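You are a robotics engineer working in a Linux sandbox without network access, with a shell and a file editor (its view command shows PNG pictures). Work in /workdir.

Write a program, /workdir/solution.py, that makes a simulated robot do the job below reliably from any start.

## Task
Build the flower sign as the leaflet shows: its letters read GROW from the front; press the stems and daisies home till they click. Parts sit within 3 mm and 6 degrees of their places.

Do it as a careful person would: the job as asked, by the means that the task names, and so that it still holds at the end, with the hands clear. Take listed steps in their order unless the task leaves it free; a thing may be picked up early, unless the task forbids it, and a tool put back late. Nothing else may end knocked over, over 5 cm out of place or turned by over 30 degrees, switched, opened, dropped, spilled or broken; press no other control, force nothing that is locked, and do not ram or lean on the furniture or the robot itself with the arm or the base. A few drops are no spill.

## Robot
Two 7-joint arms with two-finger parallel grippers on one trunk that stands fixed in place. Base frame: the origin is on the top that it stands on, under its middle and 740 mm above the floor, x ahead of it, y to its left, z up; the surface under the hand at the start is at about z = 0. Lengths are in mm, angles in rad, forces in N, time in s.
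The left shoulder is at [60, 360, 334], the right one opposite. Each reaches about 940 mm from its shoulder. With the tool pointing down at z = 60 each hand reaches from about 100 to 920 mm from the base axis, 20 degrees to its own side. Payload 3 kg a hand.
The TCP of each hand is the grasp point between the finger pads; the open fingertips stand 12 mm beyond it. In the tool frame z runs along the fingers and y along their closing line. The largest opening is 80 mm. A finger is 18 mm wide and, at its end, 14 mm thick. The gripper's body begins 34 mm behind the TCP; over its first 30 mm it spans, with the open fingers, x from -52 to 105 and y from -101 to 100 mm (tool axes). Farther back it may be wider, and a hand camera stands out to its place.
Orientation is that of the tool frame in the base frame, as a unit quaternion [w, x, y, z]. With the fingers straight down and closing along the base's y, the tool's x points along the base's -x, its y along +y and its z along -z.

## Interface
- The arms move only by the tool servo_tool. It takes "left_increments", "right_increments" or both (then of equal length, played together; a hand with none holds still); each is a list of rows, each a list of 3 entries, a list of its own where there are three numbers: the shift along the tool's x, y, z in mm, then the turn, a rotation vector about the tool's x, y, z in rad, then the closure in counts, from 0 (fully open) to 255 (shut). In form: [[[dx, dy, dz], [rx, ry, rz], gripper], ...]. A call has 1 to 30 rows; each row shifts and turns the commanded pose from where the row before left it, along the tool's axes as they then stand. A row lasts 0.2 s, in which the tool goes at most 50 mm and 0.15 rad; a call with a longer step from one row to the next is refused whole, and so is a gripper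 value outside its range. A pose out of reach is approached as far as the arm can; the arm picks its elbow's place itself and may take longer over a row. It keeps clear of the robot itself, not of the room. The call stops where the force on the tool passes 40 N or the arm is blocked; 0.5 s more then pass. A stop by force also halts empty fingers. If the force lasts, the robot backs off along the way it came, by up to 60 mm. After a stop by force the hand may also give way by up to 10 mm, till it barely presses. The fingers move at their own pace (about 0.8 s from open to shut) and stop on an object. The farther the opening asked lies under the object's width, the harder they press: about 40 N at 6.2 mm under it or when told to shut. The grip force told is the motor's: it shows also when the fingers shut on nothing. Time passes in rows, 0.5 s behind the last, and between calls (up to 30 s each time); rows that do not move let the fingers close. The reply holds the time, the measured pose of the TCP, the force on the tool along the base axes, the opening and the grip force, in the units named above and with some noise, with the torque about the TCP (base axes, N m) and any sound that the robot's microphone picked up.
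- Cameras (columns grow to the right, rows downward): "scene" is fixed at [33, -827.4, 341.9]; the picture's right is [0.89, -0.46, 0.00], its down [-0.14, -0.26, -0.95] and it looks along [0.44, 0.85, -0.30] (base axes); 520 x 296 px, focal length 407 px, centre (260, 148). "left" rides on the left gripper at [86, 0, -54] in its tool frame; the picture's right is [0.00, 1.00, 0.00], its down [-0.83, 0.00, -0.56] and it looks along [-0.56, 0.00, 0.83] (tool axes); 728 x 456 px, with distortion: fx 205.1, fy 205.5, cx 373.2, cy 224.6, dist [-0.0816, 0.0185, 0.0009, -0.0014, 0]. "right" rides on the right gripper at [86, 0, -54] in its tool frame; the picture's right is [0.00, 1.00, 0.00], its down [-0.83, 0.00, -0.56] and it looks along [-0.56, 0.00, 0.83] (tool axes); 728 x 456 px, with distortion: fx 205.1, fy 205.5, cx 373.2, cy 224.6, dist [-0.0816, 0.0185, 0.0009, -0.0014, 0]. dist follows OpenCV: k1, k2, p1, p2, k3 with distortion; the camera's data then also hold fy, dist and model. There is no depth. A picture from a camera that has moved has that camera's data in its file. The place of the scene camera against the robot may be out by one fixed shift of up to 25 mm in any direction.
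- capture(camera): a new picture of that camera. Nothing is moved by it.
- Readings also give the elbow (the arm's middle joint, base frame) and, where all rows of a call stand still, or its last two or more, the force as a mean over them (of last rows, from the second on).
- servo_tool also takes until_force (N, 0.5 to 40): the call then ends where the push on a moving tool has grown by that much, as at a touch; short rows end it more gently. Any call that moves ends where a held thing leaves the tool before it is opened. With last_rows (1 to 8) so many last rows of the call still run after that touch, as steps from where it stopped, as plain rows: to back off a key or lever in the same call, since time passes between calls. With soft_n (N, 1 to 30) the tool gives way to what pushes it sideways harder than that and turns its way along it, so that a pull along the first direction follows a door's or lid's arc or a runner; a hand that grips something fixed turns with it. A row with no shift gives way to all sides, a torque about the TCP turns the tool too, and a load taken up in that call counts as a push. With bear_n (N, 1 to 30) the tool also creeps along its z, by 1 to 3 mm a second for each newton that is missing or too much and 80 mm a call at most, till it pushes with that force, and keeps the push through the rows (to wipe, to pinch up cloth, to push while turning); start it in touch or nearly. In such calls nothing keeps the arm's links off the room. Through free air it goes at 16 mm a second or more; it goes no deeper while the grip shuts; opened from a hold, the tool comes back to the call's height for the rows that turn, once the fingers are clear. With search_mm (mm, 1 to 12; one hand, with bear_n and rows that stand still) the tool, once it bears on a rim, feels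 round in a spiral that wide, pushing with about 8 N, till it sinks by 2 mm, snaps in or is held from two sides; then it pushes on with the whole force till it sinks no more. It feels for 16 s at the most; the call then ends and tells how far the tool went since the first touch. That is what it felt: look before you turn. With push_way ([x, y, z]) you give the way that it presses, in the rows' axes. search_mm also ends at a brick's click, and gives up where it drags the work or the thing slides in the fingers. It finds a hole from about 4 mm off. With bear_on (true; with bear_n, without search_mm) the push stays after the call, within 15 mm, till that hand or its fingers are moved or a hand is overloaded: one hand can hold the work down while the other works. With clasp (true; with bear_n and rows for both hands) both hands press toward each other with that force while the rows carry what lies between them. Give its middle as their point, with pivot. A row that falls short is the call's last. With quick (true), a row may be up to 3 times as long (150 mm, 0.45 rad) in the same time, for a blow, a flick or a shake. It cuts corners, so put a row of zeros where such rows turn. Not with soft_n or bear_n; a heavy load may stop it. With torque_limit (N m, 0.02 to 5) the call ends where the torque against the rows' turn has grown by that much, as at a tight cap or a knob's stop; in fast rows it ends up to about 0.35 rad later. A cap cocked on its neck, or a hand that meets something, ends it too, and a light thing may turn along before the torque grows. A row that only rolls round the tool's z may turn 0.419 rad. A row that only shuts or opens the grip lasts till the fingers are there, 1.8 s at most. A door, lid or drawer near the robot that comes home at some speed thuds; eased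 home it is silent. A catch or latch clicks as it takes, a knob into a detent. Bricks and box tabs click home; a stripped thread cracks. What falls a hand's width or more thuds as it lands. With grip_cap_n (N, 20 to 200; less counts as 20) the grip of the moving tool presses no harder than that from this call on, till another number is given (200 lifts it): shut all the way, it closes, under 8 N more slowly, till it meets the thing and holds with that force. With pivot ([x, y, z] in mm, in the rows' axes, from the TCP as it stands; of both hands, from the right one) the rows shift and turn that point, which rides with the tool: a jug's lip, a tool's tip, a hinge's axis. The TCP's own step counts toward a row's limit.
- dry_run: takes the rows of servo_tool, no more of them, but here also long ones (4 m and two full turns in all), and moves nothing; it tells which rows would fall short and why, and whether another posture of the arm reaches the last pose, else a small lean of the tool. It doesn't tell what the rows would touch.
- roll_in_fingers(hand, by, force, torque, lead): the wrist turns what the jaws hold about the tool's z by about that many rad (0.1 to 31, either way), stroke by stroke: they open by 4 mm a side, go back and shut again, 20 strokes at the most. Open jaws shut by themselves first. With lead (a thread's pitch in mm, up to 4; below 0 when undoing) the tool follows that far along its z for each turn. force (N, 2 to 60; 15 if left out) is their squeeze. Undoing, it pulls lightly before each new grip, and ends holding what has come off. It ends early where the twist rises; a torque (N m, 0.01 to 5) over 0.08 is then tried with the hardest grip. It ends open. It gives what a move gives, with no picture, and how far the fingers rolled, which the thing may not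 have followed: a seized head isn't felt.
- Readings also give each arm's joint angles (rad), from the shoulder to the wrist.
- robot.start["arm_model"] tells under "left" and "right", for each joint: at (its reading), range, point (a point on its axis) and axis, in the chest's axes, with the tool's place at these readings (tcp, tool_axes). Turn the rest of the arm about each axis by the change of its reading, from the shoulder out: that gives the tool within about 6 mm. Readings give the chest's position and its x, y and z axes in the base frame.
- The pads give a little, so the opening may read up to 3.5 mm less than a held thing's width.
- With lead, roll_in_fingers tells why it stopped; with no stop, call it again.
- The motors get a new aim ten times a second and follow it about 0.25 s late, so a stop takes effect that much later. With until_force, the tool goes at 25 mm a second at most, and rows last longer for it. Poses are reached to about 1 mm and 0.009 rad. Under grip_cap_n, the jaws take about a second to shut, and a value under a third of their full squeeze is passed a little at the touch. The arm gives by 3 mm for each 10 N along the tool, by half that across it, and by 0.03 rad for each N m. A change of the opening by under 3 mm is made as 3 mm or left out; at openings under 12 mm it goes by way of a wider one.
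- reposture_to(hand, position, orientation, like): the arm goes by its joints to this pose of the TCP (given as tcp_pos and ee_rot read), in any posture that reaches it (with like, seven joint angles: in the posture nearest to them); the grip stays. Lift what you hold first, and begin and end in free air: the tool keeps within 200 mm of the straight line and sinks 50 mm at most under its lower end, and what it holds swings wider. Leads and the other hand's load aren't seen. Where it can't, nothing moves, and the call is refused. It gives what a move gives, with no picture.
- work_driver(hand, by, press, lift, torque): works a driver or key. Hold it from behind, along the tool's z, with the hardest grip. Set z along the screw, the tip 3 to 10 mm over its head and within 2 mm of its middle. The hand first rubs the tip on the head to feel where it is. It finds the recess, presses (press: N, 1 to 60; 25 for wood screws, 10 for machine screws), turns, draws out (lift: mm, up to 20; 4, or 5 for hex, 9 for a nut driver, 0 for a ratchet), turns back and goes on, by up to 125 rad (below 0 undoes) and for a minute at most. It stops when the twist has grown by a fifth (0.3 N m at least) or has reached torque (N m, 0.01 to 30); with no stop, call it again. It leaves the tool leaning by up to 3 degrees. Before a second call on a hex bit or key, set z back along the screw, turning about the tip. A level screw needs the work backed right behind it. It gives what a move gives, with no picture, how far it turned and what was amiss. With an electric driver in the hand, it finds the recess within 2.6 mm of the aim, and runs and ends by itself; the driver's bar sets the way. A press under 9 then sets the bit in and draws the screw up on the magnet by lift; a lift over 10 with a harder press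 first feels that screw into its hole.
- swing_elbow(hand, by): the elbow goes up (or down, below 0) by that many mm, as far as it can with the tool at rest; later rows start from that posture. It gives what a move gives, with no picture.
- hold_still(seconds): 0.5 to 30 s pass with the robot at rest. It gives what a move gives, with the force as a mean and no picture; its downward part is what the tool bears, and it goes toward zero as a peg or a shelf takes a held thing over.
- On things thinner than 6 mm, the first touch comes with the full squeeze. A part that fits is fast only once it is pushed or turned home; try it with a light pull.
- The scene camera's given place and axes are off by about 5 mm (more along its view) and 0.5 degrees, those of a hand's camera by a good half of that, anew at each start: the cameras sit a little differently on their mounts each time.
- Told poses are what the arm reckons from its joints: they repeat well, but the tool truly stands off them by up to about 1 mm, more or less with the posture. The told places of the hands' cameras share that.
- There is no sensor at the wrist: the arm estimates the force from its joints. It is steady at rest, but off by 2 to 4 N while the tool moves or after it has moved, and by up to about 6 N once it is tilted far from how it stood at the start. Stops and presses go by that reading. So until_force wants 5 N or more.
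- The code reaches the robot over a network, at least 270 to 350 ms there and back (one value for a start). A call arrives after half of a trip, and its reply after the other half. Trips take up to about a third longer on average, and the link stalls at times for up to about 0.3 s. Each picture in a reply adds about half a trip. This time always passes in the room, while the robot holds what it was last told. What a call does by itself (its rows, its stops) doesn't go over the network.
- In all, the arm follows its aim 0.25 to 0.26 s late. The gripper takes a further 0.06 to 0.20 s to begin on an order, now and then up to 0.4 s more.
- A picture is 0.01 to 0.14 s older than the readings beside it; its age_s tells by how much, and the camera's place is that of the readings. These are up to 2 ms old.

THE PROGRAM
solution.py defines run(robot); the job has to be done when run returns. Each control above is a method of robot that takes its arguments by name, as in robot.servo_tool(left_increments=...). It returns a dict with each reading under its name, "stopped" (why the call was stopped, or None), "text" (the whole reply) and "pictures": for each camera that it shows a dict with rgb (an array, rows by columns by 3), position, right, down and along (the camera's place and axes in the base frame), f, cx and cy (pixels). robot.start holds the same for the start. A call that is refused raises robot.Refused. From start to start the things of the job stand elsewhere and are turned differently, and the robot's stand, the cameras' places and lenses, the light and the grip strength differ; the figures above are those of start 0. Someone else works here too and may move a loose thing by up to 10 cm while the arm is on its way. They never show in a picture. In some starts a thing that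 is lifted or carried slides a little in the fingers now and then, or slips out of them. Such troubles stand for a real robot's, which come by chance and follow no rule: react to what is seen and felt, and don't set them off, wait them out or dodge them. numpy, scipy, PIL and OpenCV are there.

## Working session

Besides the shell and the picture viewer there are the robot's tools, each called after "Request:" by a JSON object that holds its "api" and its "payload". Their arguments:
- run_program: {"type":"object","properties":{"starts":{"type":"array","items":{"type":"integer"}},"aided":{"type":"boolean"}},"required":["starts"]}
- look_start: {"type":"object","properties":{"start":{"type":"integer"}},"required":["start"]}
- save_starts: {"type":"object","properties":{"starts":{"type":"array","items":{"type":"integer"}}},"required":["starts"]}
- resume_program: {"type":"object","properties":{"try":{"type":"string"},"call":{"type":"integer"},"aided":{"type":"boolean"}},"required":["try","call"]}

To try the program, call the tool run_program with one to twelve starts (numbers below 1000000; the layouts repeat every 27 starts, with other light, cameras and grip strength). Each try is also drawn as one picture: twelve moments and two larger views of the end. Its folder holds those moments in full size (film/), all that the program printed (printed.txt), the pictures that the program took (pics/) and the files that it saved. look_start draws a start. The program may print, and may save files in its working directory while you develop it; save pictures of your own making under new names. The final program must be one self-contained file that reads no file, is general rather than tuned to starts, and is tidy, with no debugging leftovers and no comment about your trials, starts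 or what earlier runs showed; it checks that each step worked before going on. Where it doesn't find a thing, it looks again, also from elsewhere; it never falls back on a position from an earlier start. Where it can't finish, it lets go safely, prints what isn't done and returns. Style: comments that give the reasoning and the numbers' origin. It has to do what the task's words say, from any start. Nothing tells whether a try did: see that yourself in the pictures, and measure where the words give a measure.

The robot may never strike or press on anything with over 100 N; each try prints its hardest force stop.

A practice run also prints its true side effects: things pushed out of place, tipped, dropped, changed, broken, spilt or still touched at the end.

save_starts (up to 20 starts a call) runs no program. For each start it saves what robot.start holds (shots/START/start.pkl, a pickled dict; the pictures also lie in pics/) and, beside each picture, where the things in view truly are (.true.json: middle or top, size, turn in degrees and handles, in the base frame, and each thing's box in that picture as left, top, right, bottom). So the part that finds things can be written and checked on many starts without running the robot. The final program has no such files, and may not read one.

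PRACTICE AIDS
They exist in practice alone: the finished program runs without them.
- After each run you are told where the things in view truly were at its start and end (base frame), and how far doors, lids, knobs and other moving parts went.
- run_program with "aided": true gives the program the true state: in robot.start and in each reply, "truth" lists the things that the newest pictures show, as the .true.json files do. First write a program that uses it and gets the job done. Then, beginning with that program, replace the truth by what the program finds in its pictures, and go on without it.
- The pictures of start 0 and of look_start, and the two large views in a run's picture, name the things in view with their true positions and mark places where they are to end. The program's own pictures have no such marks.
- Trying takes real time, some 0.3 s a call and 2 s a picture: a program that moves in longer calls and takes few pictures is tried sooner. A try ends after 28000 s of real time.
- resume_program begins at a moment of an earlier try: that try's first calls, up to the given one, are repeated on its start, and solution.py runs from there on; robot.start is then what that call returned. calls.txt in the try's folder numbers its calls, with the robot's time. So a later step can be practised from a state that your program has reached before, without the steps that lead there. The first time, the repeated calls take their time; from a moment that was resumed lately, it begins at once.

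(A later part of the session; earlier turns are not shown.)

View /workdir/runs/037_start211/film.png

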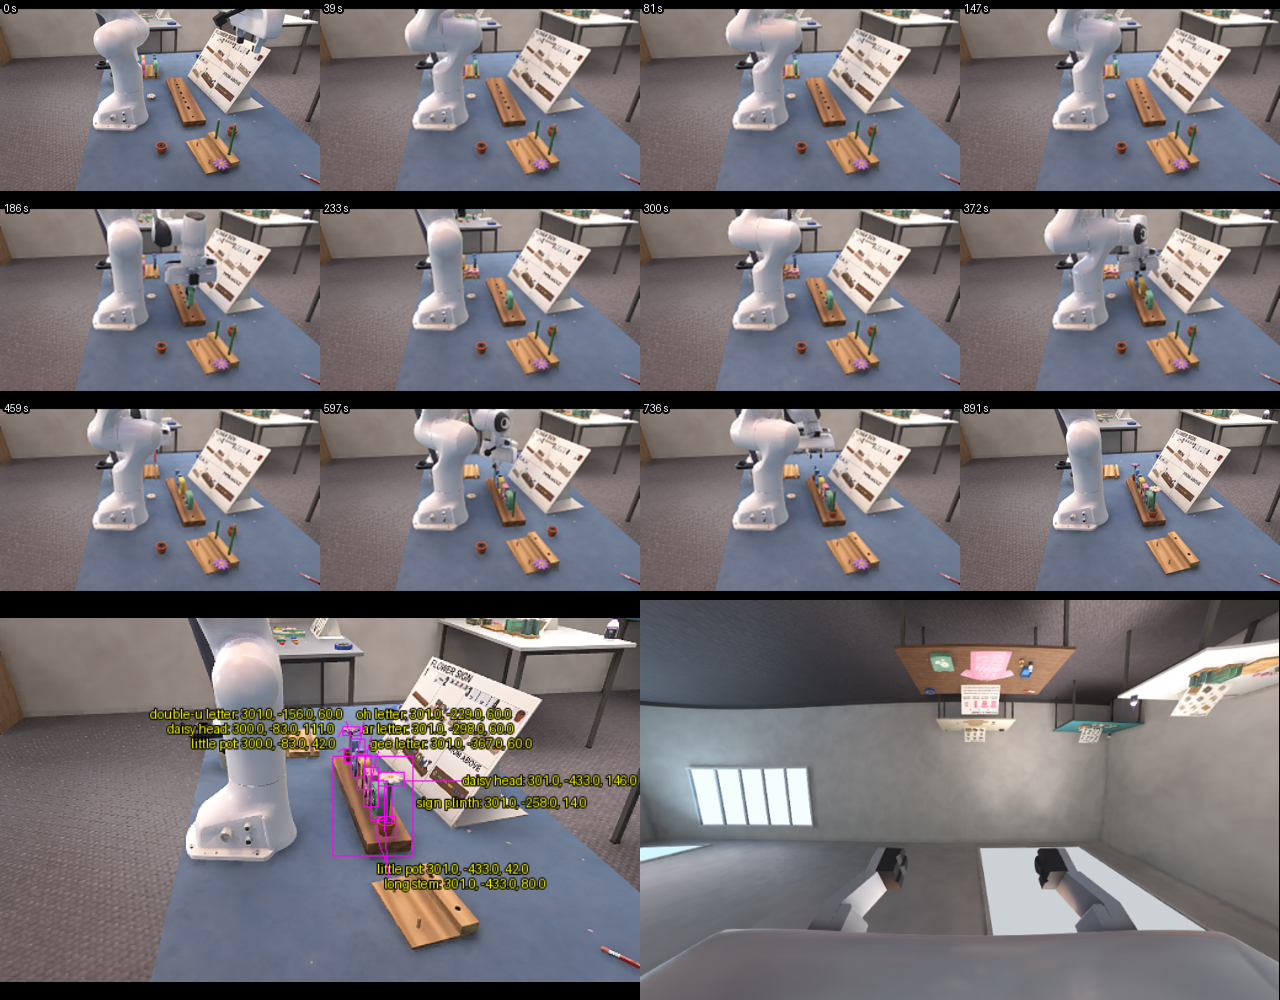

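```bash
cd /workdir && ls -l solution.py && python3 -m py_compile solution.py && echo compiles; f=$(find . -name 'sol_035.py' | head -1); echo "ref: $f"; [ -n "$f" ] && cmp solution.py "$f" && echo identical; grep -nE "open\(|pickle|np\.load|imread|imwrite|truth" solution.py | head
```

```text
-rw-r--r-- 1 agent agent 129302 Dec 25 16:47 solution.py
compiles
ref: ./sol_035.py
identical
```

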